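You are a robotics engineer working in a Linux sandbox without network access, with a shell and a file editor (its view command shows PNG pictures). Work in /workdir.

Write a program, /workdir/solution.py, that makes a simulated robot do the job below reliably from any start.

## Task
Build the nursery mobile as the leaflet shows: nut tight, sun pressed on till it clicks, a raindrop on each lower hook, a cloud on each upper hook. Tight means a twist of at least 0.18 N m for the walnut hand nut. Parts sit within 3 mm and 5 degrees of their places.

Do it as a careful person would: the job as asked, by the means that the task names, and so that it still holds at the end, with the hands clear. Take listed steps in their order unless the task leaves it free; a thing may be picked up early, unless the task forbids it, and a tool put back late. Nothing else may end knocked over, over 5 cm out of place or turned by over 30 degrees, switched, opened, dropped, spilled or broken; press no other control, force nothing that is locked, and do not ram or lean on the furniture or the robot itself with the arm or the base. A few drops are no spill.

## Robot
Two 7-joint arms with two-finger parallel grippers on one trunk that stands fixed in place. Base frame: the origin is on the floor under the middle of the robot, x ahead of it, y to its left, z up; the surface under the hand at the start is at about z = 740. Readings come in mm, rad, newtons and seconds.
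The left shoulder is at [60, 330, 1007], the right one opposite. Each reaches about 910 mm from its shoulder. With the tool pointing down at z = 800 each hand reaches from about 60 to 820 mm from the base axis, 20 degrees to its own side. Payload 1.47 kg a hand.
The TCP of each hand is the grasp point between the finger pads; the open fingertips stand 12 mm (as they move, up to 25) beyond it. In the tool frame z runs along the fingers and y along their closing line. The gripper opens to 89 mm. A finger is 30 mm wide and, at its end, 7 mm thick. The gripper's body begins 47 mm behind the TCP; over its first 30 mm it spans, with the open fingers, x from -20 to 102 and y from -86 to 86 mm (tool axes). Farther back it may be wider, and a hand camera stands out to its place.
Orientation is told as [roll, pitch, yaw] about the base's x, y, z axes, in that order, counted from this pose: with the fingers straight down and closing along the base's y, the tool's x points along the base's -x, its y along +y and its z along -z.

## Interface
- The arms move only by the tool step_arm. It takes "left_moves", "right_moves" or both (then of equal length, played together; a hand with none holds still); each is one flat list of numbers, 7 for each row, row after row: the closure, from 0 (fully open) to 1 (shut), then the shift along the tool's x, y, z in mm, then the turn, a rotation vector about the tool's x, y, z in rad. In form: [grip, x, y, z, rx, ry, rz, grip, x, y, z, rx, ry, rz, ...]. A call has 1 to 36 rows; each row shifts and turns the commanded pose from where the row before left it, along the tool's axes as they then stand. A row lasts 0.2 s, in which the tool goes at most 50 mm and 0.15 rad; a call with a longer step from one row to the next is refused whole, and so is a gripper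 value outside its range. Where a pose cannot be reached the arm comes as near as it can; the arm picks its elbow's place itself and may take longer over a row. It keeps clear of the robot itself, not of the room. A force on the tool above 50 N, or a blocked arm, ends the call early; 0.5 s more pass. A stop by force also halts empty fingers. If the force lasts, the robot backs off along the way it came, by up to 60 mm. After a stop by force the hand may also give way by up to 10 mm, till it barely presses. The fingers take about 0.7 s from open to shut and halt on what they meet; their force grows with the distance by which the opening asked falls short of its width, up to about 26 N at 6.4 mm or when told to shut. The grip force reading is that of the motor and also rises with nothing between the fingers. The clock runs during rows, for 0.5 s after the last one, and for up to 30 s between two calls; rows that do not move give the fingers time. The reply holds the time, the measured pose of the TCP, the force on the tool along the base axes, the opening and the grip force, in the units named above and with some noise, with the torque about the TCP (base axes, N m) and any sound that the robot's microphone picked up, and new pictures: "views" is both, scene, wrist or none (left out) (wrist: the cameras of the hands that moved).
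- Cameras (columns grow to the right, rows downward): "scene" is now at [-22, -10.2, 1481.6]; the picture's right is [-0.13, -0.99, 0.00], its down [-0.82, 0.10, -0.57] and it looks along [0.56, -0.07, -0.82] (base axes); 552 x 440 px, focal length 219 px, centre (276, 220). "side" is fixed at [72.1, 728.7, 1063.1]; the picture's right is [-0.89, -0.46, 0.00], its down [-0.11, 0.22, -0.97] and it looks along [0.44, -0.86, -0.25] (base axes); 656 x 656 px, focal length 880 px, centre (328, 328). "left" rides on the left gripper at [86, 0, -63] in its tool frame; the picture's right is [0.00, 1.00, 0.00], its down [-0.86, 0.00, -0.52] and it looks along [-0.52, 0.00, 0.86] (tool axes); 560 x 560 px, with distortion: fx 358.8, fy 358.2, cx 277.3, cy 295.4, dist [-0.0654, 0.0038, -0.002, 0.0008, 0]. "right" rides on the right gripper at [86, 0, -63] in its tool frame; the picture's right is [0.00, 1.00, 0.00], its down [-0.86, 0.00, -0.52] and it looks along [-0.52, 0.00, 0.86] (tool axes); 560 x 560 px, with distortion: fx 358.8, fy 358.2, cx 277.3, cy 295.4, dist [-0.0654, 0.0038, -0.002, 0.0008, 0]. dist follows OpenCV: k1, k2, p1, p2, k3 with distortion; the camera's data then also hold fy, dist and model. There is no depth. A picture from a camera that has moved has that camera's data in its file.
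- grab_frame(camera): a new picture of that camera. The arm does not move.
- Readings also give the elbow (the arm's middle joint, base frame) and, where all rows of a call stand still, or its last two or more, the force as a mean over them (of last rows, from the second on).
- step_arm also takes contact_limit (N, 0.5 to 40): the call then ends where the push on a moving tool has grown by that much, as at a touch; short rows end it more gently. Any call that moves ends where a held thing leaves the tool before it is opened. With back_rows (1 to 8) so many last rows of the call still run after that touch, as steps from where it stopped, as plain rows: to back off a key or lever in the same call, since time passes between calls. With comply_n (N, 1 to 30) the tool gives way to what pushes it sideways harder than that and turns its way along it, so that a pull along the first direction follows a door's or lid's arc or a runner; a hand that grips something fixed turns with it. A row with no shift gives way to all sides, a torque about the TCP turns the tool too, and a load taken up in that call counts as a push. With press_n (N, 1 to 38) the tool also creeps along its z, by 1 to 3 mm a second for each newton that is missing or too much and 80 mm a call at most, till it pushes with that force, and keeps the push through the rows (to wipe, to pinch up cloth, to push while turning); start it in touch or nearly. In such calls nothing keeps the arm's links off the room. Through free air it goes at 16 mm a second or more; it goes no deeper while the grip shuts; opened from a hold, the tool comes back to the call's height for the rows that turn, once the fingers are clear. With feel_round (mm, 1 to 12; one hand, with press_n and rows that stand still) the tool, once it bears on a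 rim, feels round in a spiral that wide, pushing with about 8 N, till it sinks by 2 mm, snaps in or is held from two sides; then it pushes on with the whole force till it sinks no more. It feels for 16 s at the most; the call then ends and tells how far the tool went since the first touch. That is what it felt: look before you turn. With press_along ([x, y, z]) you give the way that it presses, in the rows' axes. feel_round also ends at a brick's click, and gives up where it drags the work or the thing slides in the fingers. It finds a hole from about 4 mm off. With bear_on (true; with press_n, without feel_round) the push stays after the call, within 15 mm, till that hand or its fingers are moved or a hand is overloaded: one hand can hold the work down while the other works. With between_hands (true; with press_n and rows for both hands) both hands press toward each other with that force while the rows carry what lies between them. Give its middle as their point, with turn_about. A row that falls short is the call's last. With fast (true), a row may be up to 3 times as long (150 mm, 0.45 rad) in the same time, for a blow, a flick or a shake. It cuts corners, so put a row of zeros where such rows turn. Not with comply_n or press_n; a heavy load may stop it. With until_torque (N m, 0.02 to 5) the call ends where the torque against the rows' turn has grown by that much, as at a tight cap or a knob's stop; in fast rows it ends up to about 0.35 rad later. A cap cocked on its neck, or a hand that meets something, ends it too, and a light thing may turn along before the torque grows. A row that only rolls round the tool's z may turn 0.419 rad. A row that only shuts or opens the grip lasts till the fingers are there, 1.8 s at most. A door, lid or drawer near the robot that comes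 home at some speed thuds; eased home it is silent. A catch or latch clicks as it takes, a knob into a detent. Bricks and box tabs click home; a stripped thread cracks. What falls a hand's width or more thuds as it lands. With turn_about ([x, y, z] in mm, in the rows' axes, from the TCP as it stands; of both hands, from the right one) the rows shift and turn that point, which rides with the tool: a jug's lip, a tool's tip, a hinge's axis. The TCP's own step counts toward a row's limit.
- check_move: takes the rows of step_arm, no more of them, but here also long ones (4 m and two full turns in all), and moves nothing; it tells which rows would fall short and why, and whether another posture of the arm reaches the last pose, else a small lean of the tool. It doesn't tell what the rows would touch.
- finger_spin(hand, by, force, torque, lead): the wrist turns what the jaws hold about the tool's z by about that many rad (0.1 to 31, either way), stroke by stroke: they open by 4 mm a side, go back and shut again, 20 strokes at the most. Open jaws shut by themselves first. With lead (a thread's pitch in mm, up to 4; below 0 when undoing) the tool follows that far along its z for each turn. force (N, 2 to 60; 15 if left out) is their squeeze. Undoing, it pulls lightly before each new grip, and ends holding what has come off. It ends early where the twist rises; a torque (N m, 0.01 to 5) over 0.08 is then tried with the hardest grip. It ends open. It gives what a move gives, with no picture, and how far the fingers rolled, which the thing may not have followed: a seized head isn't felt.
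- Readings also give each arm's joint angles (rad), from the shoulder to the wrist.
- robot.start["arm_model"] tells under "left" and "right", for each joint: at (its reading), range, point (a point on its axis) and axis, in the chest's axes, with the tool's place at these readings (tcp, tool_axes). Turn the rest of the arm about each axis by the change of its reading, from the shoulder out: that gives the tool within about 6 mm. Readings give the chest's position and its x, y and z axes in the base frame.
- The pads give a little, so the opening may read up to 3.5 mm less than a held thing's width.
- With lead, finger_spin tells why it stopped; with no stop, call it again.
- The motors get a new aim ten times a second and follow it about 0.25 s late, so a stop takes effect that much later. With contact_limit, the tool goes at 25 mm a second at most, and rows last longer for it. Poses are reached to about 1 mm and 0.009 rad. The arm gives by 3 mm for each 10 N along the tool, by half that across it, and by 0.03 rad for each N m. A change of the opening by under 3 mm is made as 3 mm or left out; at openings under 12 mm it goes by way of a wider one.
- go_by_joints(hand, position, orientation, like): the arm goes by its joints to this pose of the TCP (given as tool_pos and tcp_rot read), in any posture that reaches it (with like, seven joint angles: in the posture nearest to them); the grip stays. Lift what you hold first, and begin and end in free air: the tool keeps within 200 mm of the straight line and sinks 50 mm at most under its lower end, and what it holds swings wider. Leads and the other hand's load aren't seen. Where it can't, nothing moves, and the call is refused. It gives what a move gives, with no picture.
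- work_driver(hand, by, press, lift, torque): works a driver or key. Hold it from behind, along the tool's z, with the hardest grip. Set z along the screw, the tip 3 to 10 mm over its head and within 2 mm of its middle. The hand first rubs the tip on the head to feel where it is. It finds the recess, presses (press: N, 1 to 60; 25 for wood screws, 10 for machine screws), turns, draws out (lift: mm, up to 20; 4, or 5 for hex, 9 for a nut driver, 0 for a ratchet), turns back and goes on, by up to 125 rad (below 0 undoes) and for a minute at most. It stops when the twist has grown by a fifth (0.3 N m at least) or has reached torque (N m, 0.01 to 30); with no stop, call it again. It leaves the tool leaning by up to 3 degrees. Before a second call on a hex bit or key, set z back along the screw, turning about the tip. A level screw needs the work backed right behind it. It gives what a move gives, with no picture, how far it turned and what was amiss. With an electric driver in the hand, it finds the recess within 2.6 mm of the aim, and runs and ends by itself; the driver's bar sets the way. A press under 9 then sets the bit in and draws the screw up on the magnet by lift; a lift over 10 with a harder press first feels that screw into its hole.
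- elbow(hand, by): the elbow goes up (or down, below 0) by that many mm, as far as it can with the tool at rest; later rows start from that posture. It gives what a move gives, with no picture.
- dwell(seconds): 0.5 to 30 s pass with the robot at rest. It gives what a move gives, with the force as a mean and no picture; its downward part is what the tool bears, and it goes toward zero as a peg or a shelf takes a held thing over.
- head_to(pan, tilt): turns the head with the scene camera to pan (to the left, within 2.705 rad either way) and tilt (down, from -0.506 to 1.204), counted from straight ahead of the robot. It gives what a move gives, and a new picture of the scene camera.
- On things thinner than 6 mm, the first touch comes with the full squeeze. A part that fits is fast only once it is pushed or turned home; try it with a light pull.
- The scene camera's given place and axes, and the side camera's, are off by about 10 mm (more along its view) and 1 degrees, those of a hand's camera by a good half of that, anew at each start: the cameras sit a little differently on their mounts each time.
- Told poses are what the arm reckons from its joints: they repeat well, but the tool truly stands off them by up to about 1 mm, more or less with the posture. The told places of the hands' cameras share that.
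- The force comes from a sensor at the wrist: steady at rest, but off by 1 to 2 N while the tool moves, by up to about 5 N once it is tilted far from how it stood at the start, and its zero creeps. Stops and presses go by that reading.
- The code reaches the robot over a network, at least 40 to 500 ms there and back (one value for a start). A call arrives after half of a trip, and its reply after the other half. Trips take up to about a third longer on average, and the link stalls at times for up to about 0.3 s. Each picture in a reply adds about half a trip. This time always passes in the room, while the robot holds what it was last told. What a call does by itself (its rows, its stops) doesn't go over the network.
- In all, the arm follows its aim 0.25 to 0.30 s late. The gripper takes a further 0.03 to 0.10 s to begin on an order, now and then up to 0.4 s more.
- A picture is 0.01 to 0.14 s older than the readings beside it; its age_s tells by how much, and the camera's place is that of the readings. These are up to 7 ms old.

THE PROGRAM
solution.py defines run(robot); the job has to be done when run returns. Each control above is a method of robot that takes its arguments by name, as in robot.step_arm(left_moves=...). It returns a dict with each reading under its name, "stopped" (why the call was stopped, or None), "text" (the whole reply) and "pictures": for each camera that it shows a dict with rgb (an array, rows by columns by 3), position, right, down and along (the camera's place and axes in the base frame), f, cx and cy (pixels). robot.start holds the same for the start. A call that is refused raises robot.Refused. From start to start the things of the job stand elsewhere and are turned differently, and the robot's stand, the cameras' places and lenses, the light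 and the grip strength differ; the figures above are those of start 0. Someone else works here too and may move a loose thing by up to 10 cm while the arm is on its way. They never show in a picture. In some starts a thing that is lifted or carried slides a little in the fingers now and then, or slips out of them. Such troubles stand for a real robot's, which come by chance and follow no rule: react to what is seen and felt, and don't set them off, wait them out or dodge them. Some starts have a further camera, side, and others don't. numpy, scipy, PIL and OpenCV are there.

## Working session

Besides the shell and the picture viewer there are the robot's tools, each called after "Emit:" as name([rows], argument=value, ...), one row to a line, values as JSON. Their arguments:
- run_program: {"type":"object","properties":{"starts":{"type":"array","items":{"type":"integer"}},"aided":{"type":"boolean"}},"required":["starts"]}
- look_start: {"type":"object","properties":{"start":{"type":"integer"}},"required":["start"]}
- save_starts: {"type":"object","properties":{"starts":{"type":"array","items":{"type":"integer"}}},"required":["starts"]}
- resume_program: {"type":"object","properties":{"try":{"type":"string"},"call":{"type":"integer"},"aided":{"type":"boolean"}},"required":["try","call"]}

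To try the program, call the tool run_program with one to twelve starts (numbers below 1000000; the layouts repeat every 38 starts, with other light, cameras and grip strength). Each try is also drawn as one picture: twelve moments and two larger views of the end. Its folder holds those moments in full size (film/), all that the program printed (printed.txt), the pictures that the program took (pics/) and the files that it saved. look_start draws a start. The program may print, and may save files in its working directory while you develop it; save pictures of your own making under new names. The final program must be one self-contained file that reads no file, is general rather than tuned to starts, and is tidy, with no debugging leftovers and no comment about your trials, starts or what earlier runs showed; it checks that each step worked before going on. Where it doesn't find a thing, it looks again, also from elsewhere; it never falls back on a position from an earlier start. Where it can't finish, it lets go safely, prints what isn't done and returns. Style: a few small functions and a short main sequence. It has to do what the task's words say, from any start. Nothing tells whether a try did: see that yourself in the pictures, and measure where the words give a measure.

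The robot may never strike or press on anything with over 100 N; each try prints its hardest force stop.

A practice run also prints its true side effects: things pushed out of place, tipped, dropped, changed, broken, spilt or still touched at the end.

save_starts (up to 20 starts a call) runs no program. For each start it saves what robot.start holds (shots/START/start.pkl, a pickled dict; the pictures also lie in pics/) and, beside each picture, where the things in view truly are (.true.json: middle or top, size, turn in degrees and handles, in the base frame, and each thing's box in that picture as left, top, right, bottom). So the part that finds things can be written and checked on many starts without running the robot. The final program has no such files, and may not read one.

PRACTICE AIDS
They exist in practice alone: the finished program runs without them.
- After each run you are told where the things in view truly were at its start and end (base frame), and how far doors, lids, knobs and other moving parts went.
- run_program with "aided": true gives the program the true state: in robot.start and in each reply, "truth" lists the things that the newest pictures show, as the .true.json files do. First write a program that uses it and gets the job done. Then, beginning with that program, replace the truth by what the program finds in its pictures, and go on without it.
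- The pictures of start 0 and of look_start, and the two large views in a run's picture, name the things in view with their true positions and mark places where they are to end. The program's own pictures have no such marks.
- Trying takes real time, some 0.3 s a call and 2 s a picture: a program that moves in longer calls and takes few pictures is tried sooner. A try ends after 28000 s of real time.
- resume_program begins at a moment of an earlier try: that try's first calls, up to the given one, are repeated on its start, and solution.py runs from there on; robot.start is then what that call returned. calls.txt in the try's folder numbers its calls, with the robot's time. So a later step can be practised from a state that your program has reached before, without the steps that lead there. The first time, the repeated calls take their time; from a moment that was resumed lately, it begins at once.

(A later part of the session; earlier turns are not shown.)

```bash
cd /workdir; cat src/10_geometry.py src/20_camera.py src/30_shapes.py
```

```text
"""Builds the nursery mobile with both arms, guided by the hand cameras and the wrist force.

Lengths are in mm and angles in rad. A pose is a 4 x 4 matrix in the robot's base frame.
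A part's own frame has its origin in the middle of its foot and z upward.
"""
from contextlib import suppress
from dataclasses import dataclass, field, replace

import cv2
import numpy as np
from scipy.ndimage import gaussian_filter1d
from scipy.spatial.distance import cdist
from scipy.spatial.transform import Rotation

BOARD, TABLE = 747., 740.
WALL = -625.
DOWN = np.diag([-1., 1., -1., 1.])
UP = np.array([0., 0., 1.])


class Trouble(Exception):
    """A step did not work out as planned."""


# ---------------------------------------------------------------- poses

def pose(x=0., y=0., z=0., yaw=0., pitch=0., roll=0.):
    out = np.eye(4)
    out[:3, :3] = Rotation.from_euler('xyz', [roll, pitch, yaw]).as_matrix()
    out[:3, 3] = x, y, z
    return out


def nudged(start, steps):
    """The poses got by shifting start and turning it about its origin, in base axes."""
    steps = np.atleast_2d(steps)
    out = np.tile(start, (len(steps), 1, 1))
    out[:, :3, 3] += steps[:, :3]
    out[:, :3, :3] = Rotation.from_rotvec(steps[:, 3:]).as_matrix() @ start[:3, :3]
    return out


def difference(a, b):
    """The step by which nudged() leads from pose b to pose a."""
    turn = a[..., :3, :3] @ np.swapaxes(b[..., :3, :3], -1, -2)
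    return np.concatenate([a[..., :3, 3] - b[..., :3, 3], Rotation.from_matrix(turn).as_rotvec()], -1)


def carried(poses, points):
    return points @ np.swapaxes(poses[..., :3, :3], -1, -2) + poses[..., None, :3, 3]


def inverse(matrix):
    return np.linalg.inv(matrix)


def size(vectors):
    return np.linalg.norm(vectors, axis=-1)


def unit(vectors):
    return vectors / np.maximum(size(vectors), 1e-9)[..., None]


def angles(count):
    return np.arange(count) * 2 * np.pi / count


def heading(matrix):
    return np.arctan2(matrix[1, 0], matrix[0, 0])


def tilt(matrix):
    return np.arccos(np.clip(matrix[2, 2], -1, 1))


def gap_between(a, b):
    return size(a[:3, 3] - b[:3, 3])


def fingertip(gap):
    return np.sqrt(55 ** 2 - (gap / 2 - 9) ** 2) - 30


def hand_boxes(gap):
    """Low and high corners of boxes round the gripper, in the tool frame. The first four are the fingers."""
    tip, half, wide = fingertip(gap), gap / 2, min(90, 54 + gap / 2)
    return np.array([[-15.5, half, tip - 11, 15.5, half + 7, tip], [-15.5, -half - 7, tip - 11, 15.5, -half, tip],
                     [-15.5, half, tip - 62, 15.5, half + 14, tip - 11],
                     [-15.5, -half - 14, tip - 62, 15.5, -half, tip - 11],
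                     [-22, -wide, -104, 22, wide, -42], [-28, -55, -150, 28, 55, -47], [-61, -21, -125, -25, 21, -81],
                     [73, -16, -107, 113, 16, -58], [25, -12, -140, 80, 12, -85]]).reshape(-1, 2, 3)


def corners(boxes):
    return np.stack([boxes[:, [i, j, k], [0, 1, 2]] for i in (0, 1) for j in (0, 1) for k in (0, 1)], 1)


class Chain:
    """Kinematics of one arm, for many postures at once. The third joint stays at zero: elbow up."""

    def __init__(self, model, chest):
        self.zero, self.range = np.array(model['at']), np.array(model['range'])
        self.point, self.axis = np.array(model['point']) + chest, unit(np.array(model['axis']))
        self.tool = pose(*(np.array(model['tcp']) + chest))
        self.tool[:3, :3] = Rotation.from_matrix(np.transpose(model['tool_axes'])).as_matrix()

    def forward(self, joints):
        """Tool poses, and a point on each joint's axis with that axis."""
        joints = np.atleast_2d(joints)
        link, points, axes = np.tile(np.eye(4), (len(joints), 1, 1)), [], []
        for point, axis, angle in zip(self.point, self.axis, (joints - self.zero).T):
            points.append(carried(link, point[None])[:, 0])
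            axes.append(link[:, :3, :3] @ axis)
            link = link @ nudged(pose(*point), np.outer(angle, np.r_[0, 0, 0, axis])) @ pose(*-point)
        return link @ self.tool, np.stack(points, 1), np.stack(axes, 1)

    def solve(self, tools):
        """Postures for these tool poses; NaN where there is none well within the joints' ranges."""
        tools = np.reshape(tools, (-1, 4, 4))
        joints = np.tile([0., 0., 0., 1.6, 0., 1.2, 0.], (len(tools), 1))
        reach = tools[:, :3, 3] - 150 * tools[:, :3, 2] - self.point[0]
        joints[:, 0] = np.arctan2(reach[:, 1], reach[:, 0]) * self.axis[0, 2]
        now, _, axes = self.forward(joints)
        flat = np.cross(np.cross(axes[:, 6], tools[:, :3, 0]), axes[:, 6])
        joints[:, 6] = np.arctan2((np.cross(now[:, :3, 0], flat) * axes[:, 6]).sum(1), (now[:, :3, 0] * flat).sum(1))
        weight = np.array([1, 1, 1, 300, 300, 300])
        for _ in range(25):
            now, points, axes = self.forward(joints)
            error = difference(tools, now) * weight
            jacobian = np.concatenate([np.cross(axes, now[:, None, :3, 3] - points), axes], 2) * weight
            jacobian[:, 2] = 0
            step = np.linalg.solve(jacobian @ np.swapaxes(jacobian, 1, 2) + 50 * np.eye(7),
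                                   jacobian @ error[..., None])[..., 0]
            joints += step / np.maximum(1, abs(step).max(1) / .4)[:, None]
        joints[:, 6] = (joints[:, 6] + np.pi) % (2 * np.pi) - np.pi
        within = (joints > self.range[:, 0] + .2) & (joints < self.range[:, 1] - .2)
        good = (size(error) < 1) & within.all(1) & (joints[:, 3] > .65) & (abs(joints[:, 4]) < 1.7)
        return np.where(good[:, None], joints, np.nan)


# ---------------------------------------------------------------- fitting shapes to pictures

NOMINAL_MOUNT = pose(86, 0, -63, np.pi / 2, 0, np.radians(-31.13))


class Shape:
    """Probes on a thing's outline: rows of point, tangent, radius, colour weights and the number of a hull.

    A probe's edge lies its radius off the point, across the tangent as the camera sees it. The colour weights
    make the inside brighter than the outside. The probes of a hull count only on its convex silhouette.
    """

    def __init__(self, *probes):
        self.probes = np.vstack(probes)
        self.point, self.tangent, self.radius, self.colour, hull = np.hsplit(self.probes, [3, 6, 7, 13])
        self.groups = 1. * (self.colour[:, None] == np.unique(self.colour, axis=0)).all(2)
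        balls = np.hstack([self.point, self.radius]).round(2)
        self.balls = np.unique(balls, axis=0)
        self.hulls = [(members, np.unique(balls[members], axis=0).astype(np.float32))
                      for members in hull.T == np.unique(hull[hull > 0])[:, None]]


def weighed(change, colours):
    """How much of a change of colour is of the wanted sort. Two sets of weights are tried."""
    return np.maximum((change * colours[..., :3]).sum(-1), (change * colours[..., 3:]).sum(-1))


class View:
    """A picture of a hand camera, with the place that it was taken from."""

    def __init__(self, picture, tool, mount, gap):
        self.picture, self.tool, self.gap, self.camera = picture, tool, gap, tool @ mount
        self.eye = self.camera[:3, 3]
        self.image = cv2.GaussianBlur(picture['rgb'].astype(np.float32), (0, 0), .7) + 8
        self.free = np.zeros(self.image.shape[:2], np.uint8)
        self.free[5:-50, 5:-5] = 1
        for box in corners(hand_boxes(gap)[:4]):
            cv2.fillConvexPoly(self.free, cv2.convexHull(self.pixels(carried(tool, box)).astype(np.int32)), 0)

    def pixels(self, points):
        local = (points - self.eye) @ self.camera[:3, :3]
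        depth = np.maximum(local[..., 2], .6 * size(local[..., :2]) + 1)
        x, y, lens = local[..., 0] / depth, local[..., 1] / depth, self.picture
        k1, k2, p1, p2, k3 = lens['dist']
        r = x * x + y * y
        gain = 1 + r * (k1 + r * (k2 + r * k3))
        return np.stack([lens['cx'] + lens['f'] * (x * gain + 2 * p1 * x * y + p2 * (r + 2 * x * x)),
                         lens['cy'] + lens['fy'] * (y * gain + p1 * (r + 2 * y * y) + 2 * p2 * x * y)], -1)

    def sample(self, pixels, layer=None):
        layer = self.image if layer is None else layer
        return cv2.remap(layer, pixels.astype(np.float32), None, cv2.INTER_LINEAR,
                         borderMode=cv2.BORDER_REPLICATE)

    def shows(self, point):
        return self.sample(self.pixels(point)[None, None], self.free)[0, 0] > 0

    def outline(self, shape, poses):
        """For each pose and probe: its pixel, the pixels per mm outward, and whether it can be seen."""
        points = carried(poses, shape.point)
        normals = unit(np.cross(points - self.eye, shape.tangent @ np.swapaxes(poses[:, :3, :3], 1, 2)))
        edge = points + shape.radius * normals
        spots = self.pixels(edge)
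        seen = self.sample(spots, self.free) > 0
        for members, balls in shape.hulls:
            own = (normals[:, members] @ poses[:, :3, :3]).astype(np.float32)
            reach = (own * shape.point[members]).sum(2) + shape.radius[members, 0]
            seen[:, members] &= reach > (own @ balls[:, :3].T + balls[:, 3]).max(2) - .3
        return spots, self.pixels(edge + normals) - spots, seen

    def contrast(self, shape, poses, width):
        """For each pose and probe: how clearly there is an edge of the right colour, and whether it can be seen."""
        spots, outward, seen = self.outline(shape, poses)
        width = np.maximum(width, 1.8 / size(outward))
        depth = np.minimum(np.where(shape.radius.T > 0, shape.radius.T, np.inf), width)
        inside = self.sample(spots - outward * depth[..., None])
        outside = self.sample(spots + outward * width[..., None])
        return np.tanh(4 * weighed((inside - outside) / (inside + outside), shape.colour)) * seen, seen

    def edges(self, spots, normals, colours, reach):
        """How far along its normal each probe's nearest clear edge lies, in pixels, and how clear it is."""
        along = np.arange(-reach - 3, reach + 3.01, .25)
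        line = spots[:, None] + along[:, None] * normals[:, None]
        sideways = normals[:, None, ::-1] * [1.5, -1.5]
        strip = self.sample(line) + self.sample(line + sideways) + self.sample(line - sideways)
        slope = weighed(-4 * gaussian_filter1d(strip / strip.mean(1, keepdims=True), 2.5, 1, 1), colours[:, None])
        best, row = np.argmax((slope * np.exp(-.5 * (along / reach) ** 2))[:, 12:-12], 1) + 12, np.arange(len(spots))
        for _ in range(4):
            best += np.argmax([slope[row, best + step] for step in (-1, 0, 1)], 0) - 1
        before, peak, after = (slope[row, best + step] for step in (-1, 0, 1))
        return along[best] + np.clip((before - after) / np.minimum(before - 2 * peak + after, -1e-6), -2, 2) / 8, peak


def match(sights, poses, width=1.):
    """How well a shape lies on edges in the views, from 0 to 1, for each pose. Each of its colours has to fit."""
    sums = counts = 0
    for view, shape in sights:
        values, seen = view.contrast(shape, np.reshape(poses, (-1, 4, 4)), width)
        sums, counts = sums + values @ shape.groups, counts + seen @ shape.groups
    return ((counts * np.sqrt(np.maximum(sums / (counts + 1), 0))).sum(1) / (counts.sum(1) + 1.5)) ** 2


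def stirred(start, frame, steps):
    """The poses got by moving start along and about the axes of a frame."""
    return frame @ nudged(np.eye(4), steps) @ inverse(frame) @ start


def refine(sights, start, frame, freedom, reaches=(5, 3, 2, 1.5)):
    """The pose near start that puts the probes on the edges. Freedom: how far it may move in the frame's axes."""
    small = np.array([.1, .1, .1, .001, .001, .001])
    total, hold = np.zeros(6), 1 / np.array(freedom) ** 2
    for reach in reaches:
        poses, rows = stirred(start, frame, total + np.vstack([np.zeros(6), np.diag(small)])), []
        for view, shape in sights:
            spots, outward, seen = view.outline(shape, poses)
            normals = unit(outward[0])
            offset, clear = view.edges(spots[0], normals, shape.colour, reach)
            slopes = ((spots[1:] - spots[0]) * normals).sum(2).T / small
            rows.append(np.column_stack([slopes, offset, np.clip(clear * 12 - .3, 0, 1) * seen[0]]))
        slopes, offset, trust = np.hsplit(np.vstack(rows), [6, 7])
        step = np.zeros(6)
        for _ in range(5):
            weighted = slopes * trust / (1 + ((offset - slopes @ step[:, None]) / (reach / 2)) ** 2) / reach
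            step = np.linalg.solve(weighted.T @ slopes + np.diag(hold), weighted.T @ offset[:, 0] - hold * total)
        total += step
    return stirred(start, frame, total)[0]


def explore(sights, guesses, pivot, spread, widths=(3., 2., 1.3)):
    """The best pose bred from the guesses, by shifting them and turning them about a point of the shape."""
    random, poses = np.random.default_rng(0), np.reshape(guesses, (-1, 4, 4))
    for turn, width in enumerate(widths):
        parents = poses[np.arange(max(len(poses), 400)) % len(poses)]
        frames = np.tile(np.eye(4), (len(parents), 1, 1))
        frames[:, :3, 3] = carried(parents, np.array([pivot]))[:, 0]
        steps = random.normal(size=(len(parents), 6)) * spread * .5 ** turn
        steps[:len(poses)] = 0
        poses = stirred(parents, frames, steps)
        poses = poses[np.argsort(-match(sights, poses, width))[:16]]
    return poses[0]


def fit(sights, guesses, height, spread, freedom):
    """The best pose of a shape and how well it matches; it turns about the point at this height of its axis.

    A single guess is only refined, unless a pose farther off matches clearly better.
    """
    starts = [explore(sights, guesses, height * UP, spread)] + [guesses] * (np.ndim(guesses) == 2)
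    poses = [refine(sights, start, pose(*carried(start, height * UP[None])[0]), np.maximum(freedom, 1e-4))
             for start in starts]
    qualities = match(sights, poses)
    best = np.argmax(qualities + .05 * np.arange(len(poses)))
    return poses[best], qualities[best]


# ---------------------------------------------------------------- what the things look like

BRASS, YELLOW, BLUE, WHITE = (.3, 1.4, -1.7) * 2, (1.5, .2, -1.8) * 2, (-2, 1, .7) * 2, (-2.6, 0, 2.9, .5, .5, .5)
TEAL, RED, DARK, LIGHT = (-1.7, .8, .6) * 2, (1.6, -2.2, .2) * 2, (0, -1.2, -.4) * 2, (1.5, 1.5, 1.5) * 2
STEEL, BEECH = (-1.5, 0, 1.7, -.6, -.6, -.2), (2.5, -1.5, -1.8, 1.6, .6, .3)


def probes(points, tangents, radius, colour, hull=0):
    points, tangents = np.broadcast_arrays(np.atleast_2d(points), tangents)
    return np.column_stack([points, unit(tangents), np.tile([radius, *colour, hull], (len(points), 1))])


def edge(start, end, count, colour, radius=0., hull=0):
    share = (np.arange(count)[:, None] + .5) / count
    return probes(np.multiply(start, 1 - share) + np.multiply(end, share), np.subtract(end, start), radius, colour, hull)


def rod(start, end, radius, count, colour, hull=0):
    return np.vstack([edge(a, b, count, colour, radius, hull) for a, b in ((start, end), (end, start))])


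def circle(radius, height, colour, count=20, hull=0):
    c, s = np.cos(angles(count)), np.sin(angles(count))
    return probes(np.column_stack([radius * c, radius * s, 0 * c + height]), np.column_stack([-s, c, 0 * c]),
                  0, colour, hull)


def square(width, height, colour, count=3, hull=0):
    points = np.array([[1, 1, 0], [-1, 1, 0], [-1, -1, 0], [1, -1, 0]]) * width / 2 + height * UP
    return np.vstack([edge(points[i - 1], points[i], count, colour, hull=hull) for i in range(4)])


def ball(centre, radius, colour, count=24, hull=1):
    height = np.linspace(-1, 1, count + 2)[1:-1]
    around, flat = np.arange(count) * 2.39996, np.sqrt(1 - height ** 2)
    return probes(centre, np.column_stack([flat * np.cos(around), flat * np.sin(around), height]), radius, colour, hull)


def moved(where, rows):
    return np.column_stack([carried(where, rows[:, :3]), rows[:, 3:6] @ where[:3, :3].T, rows[:, 6:]])


def solid(rim, low, high):
    """The rims of an upright body between two heights, from a function that gives a rim at a height."""
    rims, middle = np.vstack([rim((high - low) / 2), rim((low - high) / 2)]), pose(z=(low + high) / 2)
    return np.vstack([moved(middle, rims), moved(middle @ pose(roll=np.pi), rims)])


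def cylinder(radius, low, high, colour, count=20, hull=1):
    return solid(lambda height: circle(radius, height, colour, count, hull), low, high)


def block(width, low, high, colour, count=3, hull=1):
    sides = [rod((x, y, low), (x, y, high), 0, count, colour, hull)
             for x in (-width / 2, width / 2) for y in (-width / 2, width / 2)]
    return np.vstack([solid(lambda height: square(width, height, colour, count, hull), low, high), *sides])


def eye(height):
    ring = circle(9.3, 0, BRASS, 14)
    ring[:, 6] = 1.15
    return np.vstack([moved(pose(z=height, roll=side * np.pi / 2), ring) for side in (-1, 1)])


def hooks(hollow, yaw):
    """Four wires, each with a dip at this distance from the middle and a ball beyond it."""
    bends = [(19, 0, 11), (hollow - 18, 0, 11), (hollow, 0, 3), (hollow + 12, 0, 11)]
    wire = np.vstack([rod(a, b, 1.7, count, BRASS) for a, b, count in zip(bends, bends[1:], (4, 2, 2))]
                     + [ball((hollow + 15, 0, 15.5), 2.7, BRASS, 6, 0)])
    return np.vstack([moved(pose(yaw=yaw + turn), wire) for turn in angles(4)])


def fingers(gap):
    """The edges of both fingers that the hand camera sees against the room."""
    lines = [((15.6, 2.8, -1.8), (15.6, 6.2, -1.8), 3), ((15.6, 6.9, -3.5), (15.6, 6.9, -14 if gap > 30 else -10), 5),
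             ((-10, 0, -.7), (11, 0, -.7), 6), ((-14.8, 0, -33), (-14.8, 0, -7), 8)]
    if gap < 50:
        lines.append(((7.9, 13.8, -15), (7.9, 13.8, -29), 5))
    shift, mirror = np.array([0, gap / 2, np.sqrt(55.45 ** 2 - (gap / 2 - 8.96) ** 2) - 30.45]), np.array([1, -1, 1])
    return Shape(*(edge(b + shift, a + shift, count, DARK) for a, b, count in lines),
                 *(edge((a + shift) * mirror, (b + shift) * mirror, count, DARK) for a, b, count in lines))


def grip(height, wide, tight, width, lean=0., at=(0, 0), yaw=0.):
    """A grip that has the part's axis, at this height, at (x, z) of the tool. A lean below 0 lowers the camera."""
    return Grip(pose(z=height, yaw=yaw, pitch=lean) @ DOWN @ pose(-at[0], 0, -at[1]), wide, tight, width)


def eye_grips(height):
    """Grips that pinch the rim of an ornament's eye with a corner of the pads and leave its hole free."""
    return [grip(height, 20, 0, 2.4, lean, (20.3, 26)) for lean in (0, .3, .55)]


@dataclass(eq=False)
class Grip:
    """The tool's pose in the part's frame, the openings to come with and to hold with, and the part's width."""
    tool: np.ndarray
    wide: float
    tight: float
    width: float


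@dataclass(eq=False)
class Kind:
    """A sort of thing. Its spot (colour, inner and outer radius, height) is what gives it away from afar.

    A thing that can topple has a body: the height and width at which to take it while it lies.
    """
    name: str
    shape: Shape
    spot: tuple
    grips: list = field(default_factory=list)
    symmetry: int = 0
    eye: float = 0.
    body: tuple = None
    spare_grips: list = field(default_factory=list)


@dataclass(eq=False)
class Part:
    kind: Kind
    pose: np.ndarray = None
    mounted: bool = False


STUD = np.vstack([rod((0, 0, 195), (0, 0, 205), 3.8, 6, STEEL), circle(3, 207, STEEL, 8)])
BASE = Kind('base', Shape(square(16.3, 24, DARK, 6), circle(64, 22, LIGHT, 24)), (DARK, 3, 18, 26), symmetry=4)
HOLDER = Kind('holder', Shape(block(49.8, 0, 20, DARK)), (DARK, 19, 42, 15), symmetry=4)
POST = Kind('post', Shape(STUD, rod((0, 0, 180), (0, 0, 194), 3.8, 4, STEEL), block(10, 98, 179, BEECH, 4),
                          rod((0, 0, 25), (0, 0, 96), 12, 6, BEECH), cylinder(11.8, 20, 97, BEECH, 16, 2),
                          block(15.8, 1.5, 19, BEECH, 4, 3)),
            (BEECH, 6, 20, 100), [grip(162, 36, 0, 10, lean, (0, 14)) for lean in (0, -.35, .35)], 4)
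TEAL_RING = Kind('teal ring', Shape(cylinder(28.6, 0, 10, TEAL, 28)), (TEAL, 22, 37, 7), [grip(5, 78, 55, 58, -.68, (10.5, 20))],
                 spare_grips=[grip(23.5, 78, 55, 58)])
LARGE_CROSS = Kind('large cross', Shape(hooks(80, 0), square(10.5, 14, DARK, 4)), (DARK, 1, 11, 16),
                   [grip(26, 46, 0, 33.5, yaw=np.pi / 4)], 4)
SLEEVE = Kind('sleeve', Shape(cylinder(10.8, 0, 44, WHITE), rod((0, 0, 4), (0, 0, 42), 11, 4, WHITE), circle(7.4, 44, DARK, 14)),
              (DARK, 3, 9.3, 46), [grip(38, 38, 0, 22, lean, (0, 17)) for lean in (0, .3, -.3)], body=(9, 22))
SMALL_CROSS = Kind('small cross', Shape(hooks(58, np.pi / 4), square(10.6, 14, DARK), cylinder(16.6, 0, 14, DARK)),
                   (DARK, 11, 26, 9), [grip(26, 46, 0, 33.5)], 4)
RED_RING = Kind('red ring', Shape(cylinder(13.6, 0, 10, RED, 24)), (RED, 10, 21, 7), [grip(26.3, 44, 0, 28)])
NUT = Kind('nut', Shape(cylinder(14.7, 0, 14, DARK, 24), circle(4.1, 14, DARK, 12)), (DARK, 9, 23, 9), [grip(26.3, 46, 0, 29.5)])
SUN = Kind('sun', Shape(ball((0, 0, 13), 17, YELLOW, 30), *(ball((17 * np.cos(a), 17 * np.sin(a), 11), 5, YELLOW, 12)
                                                           for a in angles(12))),
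           (YELLOW, 12, 30, 14), [grip(27.5, 58, 37, 43)])
DROP = Kind('raindrop', Shape(ball((0, 0, 11), 12.6, BLUE, 36), ball((0, 0, 34), 2.8, BLUE, 12), eye(53),
                              rod((0, 0, 39), (0, 0, 43), 1, 1, BRASS)), (BLUE, 7, 24, 12), eye_grips(53), 2, 53, (9, 25))
CLOUD = Kind('cloud', Shape(ball((-14.5, 0, 9), 9.7, WHITE, 24), ball((14.5, 0, 9), 9.7, WHITE, 24),
                            ball((0, 0, 17.5), 10.7, WHITE, 36), eye(44), rod((0, 0, 30), (0, 0, 34), 1, 1, BRASS)),
             (WHITE, 6, 32, 12), eye_grips(44), 2, 44, (5, 48))

# The parts of the stack in the leaflet's order, with the heights over the post's foot where each is let go and ends.
STACK = {POST: (0, 0), TEAL_RING: (20, 20), LARGE_CROSS: (142, 98), SLEEVE: (112, 112), SMALL_CROSS: (156, 156),
         RED_RING: (170, 170), NUT: (187.2, 180), SUN: (199.4, 198)}
# For each sort of ornament: its cross, the distance of the hooks' dips from the post, and the first hook's bearing.
HOOKS = {DROP: (LARGE_CROSS, 80, 0), CLOUD: (SMALL_CROSS, 58, np.pi / 4)}
```

```bash
cd /workdir; cat src/35_find.py src/40_arm.py src/50_plan.py
```

```text
# ---------------------------------------------------------------- finding things in pictures

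GRID, FOUND, SURE = 2., .4, .58


def grid(frame, xs, ys):
    x, y = np.meshgrid(np.arange(*xs, GRID), np.arange(*ys, GRID))
    return carried(frame, np.stack([x, y, 0 * x], -1)) * [1, 1, 0]


def ground(frame, points):
    """Height of the board or the table under these points."""
    local = carried(inverse(frame), np.atleast_2d(points))
    return np.where((local[..., 0] > -207) & (abs(local[..., 1]) < 302), BOARD, TABLE)


def spot(part):
    return carried(part.pose, part.kind.spot[3] * UP[None])[0]


def stands(part):
    return tilt(part.pose) < .05 and part.pose[2, 3] < BOARD + 5


def lies(part):
    return part.kind.body is not None and tilt(part.pose) > .7


def patches(views, kind, area):
    """Places in the area (a grid of points) that stand out to all sides as this kind's spot would, best first."""
    colour, inner, outer, height = kind.spot
    points, responses = area + (BOARD - 2 + height) * UP, []
    around = np.column_stack([np.cos(angles(12)), np.sin(angles(12))]) / GRID
    for view in views:
        pixels = view.pixels(points)
        shade = cv2.GaussianBlur(np.log(view.sample(pixels)), (0, 0), 1)
        inside, outside = ([np.roll(shade, np.rint(way * radius).astype(int), (0, 1)) for way in around]
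                           for radius in (inner, outer))
        hidden = (view.sample(pixels, view.free) == 0) | (unit(view.eye - points)[..., 2] < .6)
        contrast = (np.subtract(inside, outside) @ np.float32(colour).reshape(2, 3).T).max(-1)
        responses.append(np.ma.masked_array(np.sort(contrast, 0)[1:5].mean(0), hidden))
    response = cv2.GaussianBlur(np.ma.median(np.ma.stack(responses), 0).filled(0).astype(np.float32), (0, 0), 1.5)
    peaks = (response == cv2.dilate(response, np.ones((13, 13)))) & (response > .08)
    return points[peaks][np.argsort(-response[peaks])]


def best_sights(views, kind, point):
    showing = [view for view in views if view.shows(point)]
    showing.sort(key=lambda view: size(view.eye - point) / max(unit(view.eye - point)[2], .1))
    return [(view, kind.shape) for view in showing[:3]]


def locate(views, kind, point, frame):
    """The pose of a thing of this kind whose spot is near the point, and how well it matches."""
    sights, height = best_sights(views, kind, point), kind.spot[3]
    if not sights:
        return None, 0.
    floor = pose(point[0], point[1], ground(frame, point)[0])
    yaws = angles(8 * kind.symmetry)[:8] if kind.symmetry else [0.]
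    upright = [floor @ pose(x, y, yaw=yaw) for x in range(-10, 11, 5) for y in range(-10, 11, 5) for yaw in yaws]
    turn = .05 * bool(kind.symmetry)
    results = [fit(sights, upright, height, [2, 2, 0, 0, 0, turn], [6, 6, .4, 0, 0, turn * 4])]
    if abs(abs(carried(inverse(frame), point[None])[0, 1]) - 310) < 35:
        results.append(fit(sights, upright, height, [2, 2, 3, .2, .2, turn], [6, 6, 4, .2, .2, turn * 4]))
    if kind.body:
        lying = [floor @ pose(0, 0, 11.5, yaw) @ pose(y=aside, pitch=1.7) @ pose(z=-12, yaw=np.pi / 2 + roll)
                 for yaw in angles(32) for aside in (-7, 0, 7) for roll in angles(8)[:4 if kind is DROP else 1]]
        results.append(fit(sights, lying, 12, [2.5, 2.5, .5, .1, .1, .1], [6, 6, 1.5, .2, .2, .2]))
    return max(results, key=lambda result: result[1] + .04 * (result is results[0]))


def refit(part, views):
    """The pose of a part that is believed to be near its place, and how well it matches."""
    turn, free = .04 * bool(part.kind.symmetry), not stands(part)
    sights = [(view, part.kind.shape) for view in views]
    spread = np.array([2.5, 2.5, 1.5 * free, .04 * free, .04 * free, turn * (1 + 2 * free)])
    return fit(sights, part.pose, part.kind.spot[3], spread, spread * [1.6, 1.6, 2, 5, 5, 6] + [0, 0, .3, 0, 0, 0])


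# ---------------------------------------------------------------- arms

class Arm:
    def __init__(self, robot, side):
        self.robot, self.side = robot, side
        self.chain = Chain(robot.start['arm_model'][side], np.array(robot.start['chest position']))
        self.rest = pose(290, self.chain.point[0, 1], 1230, np.pi) @ DOWN
        self.mount = NOMINAL_MOUNT
        self.opening, self.trail = 89., []
        self.load = self.grip = self.hold = self.origin = None
        self.read(robot.start)

    def read(self, reply):
        roll, pitch, yaw = reply[self.side + '_tcp_rot']
        self.tool = pose(*reply[self.side + '_tool_pos'], yaw, pitch, roll) @ DOWN
        self.joints = np.array(reply[self.side + '_joint angles'])
        self.force = np.array(reply[self.side + '_wrist_force'])
        self.gap = reply[self.side + '_finger_gap']
        return reply

    def call(self, control, **arguments):
        try:
            return self.read(getattr(self.robot, control)(**arguments))
        except self.robot.Refused as refusal:
            raise Trouble(f'{control} was refused: {refusal}') from refusal

    def play(self, steps, **options):
        """Plays shifts and turns along the tool's axes, at the present opening."""
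        rows = np.column_stack([np.full(len(steps), 1 - self.opening / 89), steps])
        for first in range(0, len(rows), 36):
            reply = self.call('step_arm', **{self.side + '_moves': rows[first:first + 36].ravel().tolist()}, **options)
            if reply['stopped']:
                break
        return reply

    def wait(self, rows=1, **options):
        return self.play(np.zeros((rows, 6)), **options)

    def line(self, target, limit=None, stride=25.):
        """Moves the tool straight to a pose, or till it touches something, and tells whether it got there.

        The report of a lost load doesn't end the move: soft things give it when they flex. The hold is seen later.
        """
        for _ in range(4):
            whole = difference(target, self.tool)
            count = int(max(size(whole[:3]) / stride, size(whole[3:]) / .1)) + 1
            way = nudged(self.tool, np.outer(np.arange(count + 1) / count, whole))
            options = {'contact_limit': limit} if limit else {}
            stopped = self.play(difference(inverse(way[:-1]) @ way[1:], np.eye(4)), **options)['stopped']
            if 'left the tool' not in (stopped or ''):
                break
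        return not stopped

    def glide(self, *targets, limit=5., stride=25.):
        """Straight moves into a narrow place, which have to meet nothing. The way back is kept."""
        for target in targets:
            self.trail.append(self.tool)
            self.line(target, limit, stride)
            if gap_between(self.tool, target) > 3:
                raise Trouble(f'the {self.side} hand was held up')

    def withdraw(self):
        while self.trail:
            self.line(self.trail.pop(), 12.)

    def spread(self, opening):
        self.opening = opening
        self.wait(2)

    def has(self, width):
        """Whether the fingers stand as they would on a thing of this width."""
        return .6 * width < self.gap < width + 3.5

    def release(self):
        """Opens the fingers and draws them back."""
        self.spread(self.grip.wide)
        self.load, self.trail = None, [self.tool @ pose(z=-75)]
        self.withdraw()

    def swing(self, *postures):
        """Goes from posture to posture by the joints, in pieces short enough to keep to the straight way."""
        for goal in postures:
            count = int(np.ceil(abs(goal - self.joints).max() / 1.5 - .01))
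            for posture in np.linspace(self.joints, goal, count + 1)[1:]:
                tool = self.chain.forward(posture)[0][0]
                angle = Rotation.from_matrix((tool @ DOWN)[:3, :3]).as_euler('xyz')
                for _ in range(2):
                    reply = self.call('go_by_joints', hand=self.side, position=tool[:3, 3].tolist(),
                                      orientation=angle.tolist(), like=posture.tolist())
                    if 'left the tool' not in (reply['stopped'] or ''):
                        break
                note('POSTURE', posture, self.joints) if abs(posture - self.joints).max() > .15 else None  #DBG
                if gap_between(self.tool, tool) > 8:
                    raise Trouble(f'the {self.side} arm fell short: {reply["stopped"]}')

    def look(self):
        picture = self.wait(views='wrist')['pictures'][self.side]
        return View(picture, self.tool, self.mount, self.gap)

    def limbs(self, joints):
        """The tool poses, and balls round the forearm and wrist, for these postures."""
        tools, points, _ = self.chain.forward(joints)
        share = np.linspace(0, 1, 6)[:, None]
        centres = np.concatenate([points[:, 3, None] * (1 - share) + points[:, 4, None] * share,
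                                  carried(tools, np.outer([-175, -215, -260], UP))], 1)
        return tools, centres, np.array([60.] * 6 + [48., 48., 52.])

    def balls(self):
        """Balls round the arm and hand as they stand."""
        _, centres, radii = self.limbs(self.joints)
        boxes = corners(hand_boxes(self.opening))
        hand = carried(self.tool, np.unique((boxes[:, None] + boxes[:, :, None]).reshape(-1, 3) / 2, axis=0))
        return np.vstack([np.column_stack([centres[0], radii]), np.column_stack([hand, np.full(len(hand), 2.)])])


# ---------------------------------------------------------------- finding room

ENOUGH, PLENTY = 5., 16.


def fixtures():
    """Balls round the leaflet, the spools, the cloth and the window sill, in the frame of the work place."""
    leaflet = [(173 + 145 * up, y, 265 * up - 7, 16) for up in np.linspace(0, 1, 14) for y in range(-198, 199, 18)]
    spools = [(x, y, 18, 26) for x in range(105, 300, 40) for y in (-345, -400)]
    cloth = [(x, y, -5, 35) for x in range(0, 300, 50) for y in (345, 395)]
    sill = [(x, WALL, 215, 35) for x in range(-800, -360, 40)]
    return np.array(leaflet + spools + cloth + sill)


def placed(where, balls):
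    return np.column_stack([carried(where, balls[:, :3]), balls[:, 3]])


def bounds(balls):
    return np.array([(balls[:, :3] - balls[:, 3:]).min(0), (balls[:, :3] + balls[:, 3:]).max(0)])


def from_above(goals, height=80.):
    """For each goal, the way straight down to it."""
    goals = np.reshape(goals, (-1, 4, 4))
    return np.stack([pose(z=height) @ goals, goals], 1)


def alike(kind):
    """The turns about its upright axis that leave a thing of this kind as it was."""
    return np.array([pose(yaw=yaw) for yaw in angles(kind.symmetry or 16)])


@dataclass(eq=False)
class Plan:
    """Which arm takes a part with which grip from which of its like poses, and the way that it brings it along."""
    worth: float
    arm: Arm
    part: Part
    grip: Grip
    start: np.ndarray
    way: np.ndarray


class Cell:
    """The two arms, and what is known of the things round them."""

    def __init__(self, robot):
        self.arms = [Arm(robot, 'left'), Arm(robot, 'right')]
        self.frame, self.base, self.holder = None, Part(BASE, mounted=True), Part(HOLDER)
        self.parts = [Part(kind) for kind in (*STACK, *[DROP, CLOUD] * 4)]

    def other(self, arm):
        return self.arms[arm is self.arms[0]]

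    def first(self, kind):
        return next(part for part in self.parts if part.kind is kind)

    def loose(self, *kinds):
        """The parts, of these kinds or of all, that are known to lie about."""
        return [part for part in self.parts if part.pose is not None and not part.mounted
                and (part.kind in kinds or not kinds) and not any(arm.load is part for arm in self.arms)]

    def mobile(self):
        return [part for part in (self.base, *self.parts) if part.mounted]

    def obstacles(self, *without, extra=()):
        things = [part for part in (*self.loose(), *self.mobile(), self.holder, *extra)
                  if part.pose is not None and part not in without]
        columns = [(*arm.chain.point[0, :2], z, 70) for arm in self.arms for z in range(780, 1050, 60)]
        return np.vstack([placed(self.frame, fixtures()), columns,
                          *(placed(part.pose, part.kind.shape.balls) for part in things)])

    def clearance(self, arm, joints, balls, opening, load=None):
        """For each posture, the least room round the hand, arm and load. The fingers may come a little nearer."""
        joints = np.atleast_2d(joints)
        good, room = ~np.isnan(joints[:, 0]), np.full(len(joints), -np.inf)
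        if not good.any():
            return room
        tools, centres, radii = arm.limbs(joints[good])
        hand = hand_boxes(opening) if load is None else np.concatenate([hand_boxes(opening), load[None]])
        nearest = cdist(centres.reshape(-1, 3), balls[:, :3]) - balls[:, 3]
        gaps = [(nearest.min(1).reshape(len(tools), -1) - radii).min(1)]
        rows, columns = np.nonzero(cdist(carried(tools, -50 * UP[None])[:, 0], balls[:, :3]) - balls[:, 3] < 175)
        local = np.einsum('ni,nij->nj', balls[columns, :3] - tools[rows, :3, 3], tools[rows, :3, :3])
        for number, (low, high) in enumerate(hand):
            outside = size(np.maximum(np.maximum(low - local, local - high), 0)) - balls[columns, 3]
            np.minimum.at(gaps[0], rows, outside + 3 * (number < 4))
        body = carried(tools, corners(hand[4:9]).reshape(-1, 3))
        gaps.append((body[..., 2] - ground(self.frame, body)).min(1) + 9)
        gaps.append((centres[..., 2] - radii).min(1) - BOARD)
        gaps.append((carried(inverse(self.frame), centres)[..., 1] - radii).min(1) - WALL)
        room[good] = np.min(gaps, 0)
        return room

    def rooms(self, arm, ways, grips, balls):
        """The room that each grip has on each way of a part, and on the empty hand's way to and from its end."""
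        tools = np.array([ways @ grip.tool for grip in grips])
        tools = np.concatenate([tools[:, :, -1:] @ [pose(z=-80), pose(z=-35)], tools], 2)
        joints = arm.chain.solve(tools)
        room = self.clearance(arm, joints, balls, grips[0].wide).reshape(tools.shape[:3]).min(2)
        joints = joints.reshape(*tools.shape[:3], 7)
        tips = carried(tools[:, :, -1], corners(hand_boxes(grips[0].width)[:2]).reshape(-1, 3))
        fit = (np.ptp(joints, axis=2).max(2) < 1.2) & ((tips[..., 2] - ground(self.frame, tips)).min(2) > -1.5)
        strain = .3 * abs(joints[:, :, -1, 6]) + abs(tools[:, :, -1, 1, 3] - arm.rest[1, 3]) / 400
        return np.where(fit, np.minimum(room, PLENTY) - strain, -np.inf)

    def plan(self, part, ways, balls, grips=None, extra=()):
        """The best plan to bring a part along one of these ways, on which the balls stand."""
        grips, starts = grips or part.kind.grips, part.pose @ alike(part.kind)
        ways = np.concatenate([ways @ turn for turn in alike(part.kind)])
        plans = []
        for arm in self.arms:
            if arm.load is not None:
                continue
            giver = [self.other(arm).balls()] if self.other(arm).load is part else []
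            taking = self.rooms(arm, from_above(starts), grips, np.vstack([self.obstacles(part, extra=extra), *giver]))
            bringing = self.rooms(arm, ways, grips, balls)
            for rank, (grip, take, bring) in enumerate(zip(grips, taking, bringing)):
                worth = min(take.max(), bring.max()) + .1 * (take.max() + bring.max() - 2 * PLENTY) - .15 * rank
                plans.append(Plan(worth, arm, part, grip, starts[take.argmax()], ways[bring.argmax()]))
        return max(plans, key=lambda plan: plan.worth)

    def travel(self, arm, tool):
        """Takes the hand to a pose, by way of raised postures where the direct way is not free."""
        balls = np.vstack([self.obstacles(), self.other(arm).balls()])
        load = arm.load and bounds(placed(arm.hold, arm.load.kind.shape.balls))
        ends = np.array([arm.joints, arm.chain.solve(tool)[0]])
        if np.isnan(ends).any():
            raise Trouble(f'the {arm.side} hand cannot reach there')

        def room(a, b):
            way = np.linspace(a, b, int(abs(a - b).max() / .05) + 3)
            heights = arm.chain.forward(way)[0][:, 2, 3]
            if heights.min() < min(heights[0], heights[-1], 900) - 3:
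                return -np.inf
            return self.clearance(arm, way, balls, arm.opening, load).min()

        needs = np.minimum(self.clearance(arm, ends, balls, arm.opening, load) * .8 - 1, 18)
        if room(*ends) > 18 or (gap_between(arm.tool, tool) < 60 and room(*ends) > needs.min()):
            return arm.swing(ends[1])
        stops = [[end] + [stop for stop in self.raised(arm, end) if room(end, stop) > need]
                 for end, need in zip(ends, needs)]
        routes = sorted(((a, b) for a in stops[0] for b in stops[1]),
                        key=lambda way: size(np.diff([ends[0], *way, ends[1]], axis=0)).sum())
        for need in (18, 10, needs.min()):
            for route in routes:
                if room(*route) > need:
                    return arm.swing(*route, ends[1])
        note('no way', ends, needs, [len(stop) for stop in stops], [room(*route) for route in routes[:8]])  #DBG
        raise Trouble(f'no free way for the {arm.side} arm')

    def raised(self, arm, joints):
        tool = arm.chain.forward(joints)[0][0]
        inward, outward = unit(np.array([arm.chain.point[0] - tool[:3, 3], tool[:3, 3] - self.base.pose[:3, 3]])
                               * [1, 1, 0])
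        shifts = [up * UP + aside for up in (40, 100, 170, 260) for aside in (0, 90 * inward, 70 * outward)]
        postures = arm.chain.solve([pose(*shift) @ tool for shift in shifts])
        return postures[abs(postures - joints).max(1) < 1.5]

    def park(self, arm):
        if gap_between(arm.tool, arm.rest) > 10:
            self.travel(arm, arm.rest)

    def take_over(self, arm):
        """Makes this arm the working one."""
        if self.other(arm).load is None:
            self.park(self.other(arm))

    def viewpoint(self, arm, target, distance):
        """The handiest tool pose with a steep view of a point, and its worth."""
        sight = unit(np.array([0, -.16, 1])) * distance
        tools = np.array([pose(yaw=yaw, pitch=pitch) @ DOWN for yaw in angles(12) for pitch in (0, .3)])
        tools[:, :3, 3] = target - carried(tools @ arm.mount, sight[None])[:, 0]
        joints = arm.chain.solve(tools)
        worth = np.minimum(self.clearance(arm, joints, self.obstacles(), arm.opening), 30)
        worth -= 4 * np.nan_to_num(size(joints - arm.joints))
        return tools[np.argmax(worth)], worth.max()

    def look_at(self, target, distance, *arms):
        """A steep view of a point, by the handiest of these arms or of both."""
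        tool, _, arm = max(((*self.viewpoint(arm, target, distance), arm) for arm in arms or self.arms),
                           key=lambda choice: choice[1])
        self.take_over(arm)
        self.travel(arm, tool)
        return arm.look()

    def look_twice(self, arm, tool, axis, twice=True):
        """Takes the hand to a pose, with a picture from there and one from farther round an upright axis."""
        turned = stirred(tool, pose(*axis), np.outer([1.3, -1.3, .9, -.9, .5, -.5], [0, 0, 0, 0, 0, 1]))
        joints = arm.chain.solve([tool, *turned])
        room = self.clearance(arm, joints[1:], np.vstack([self.obstacles(), self.other(arm).balls()]), arm.opening)
        views = []
        for place in (*turned[(room > 15) & (abs(joints[1:] - joints[0]).max(1) < 2)][:twice], tool):
            self.travel(arm, place)
            views.append(arm.look())
        return views
```

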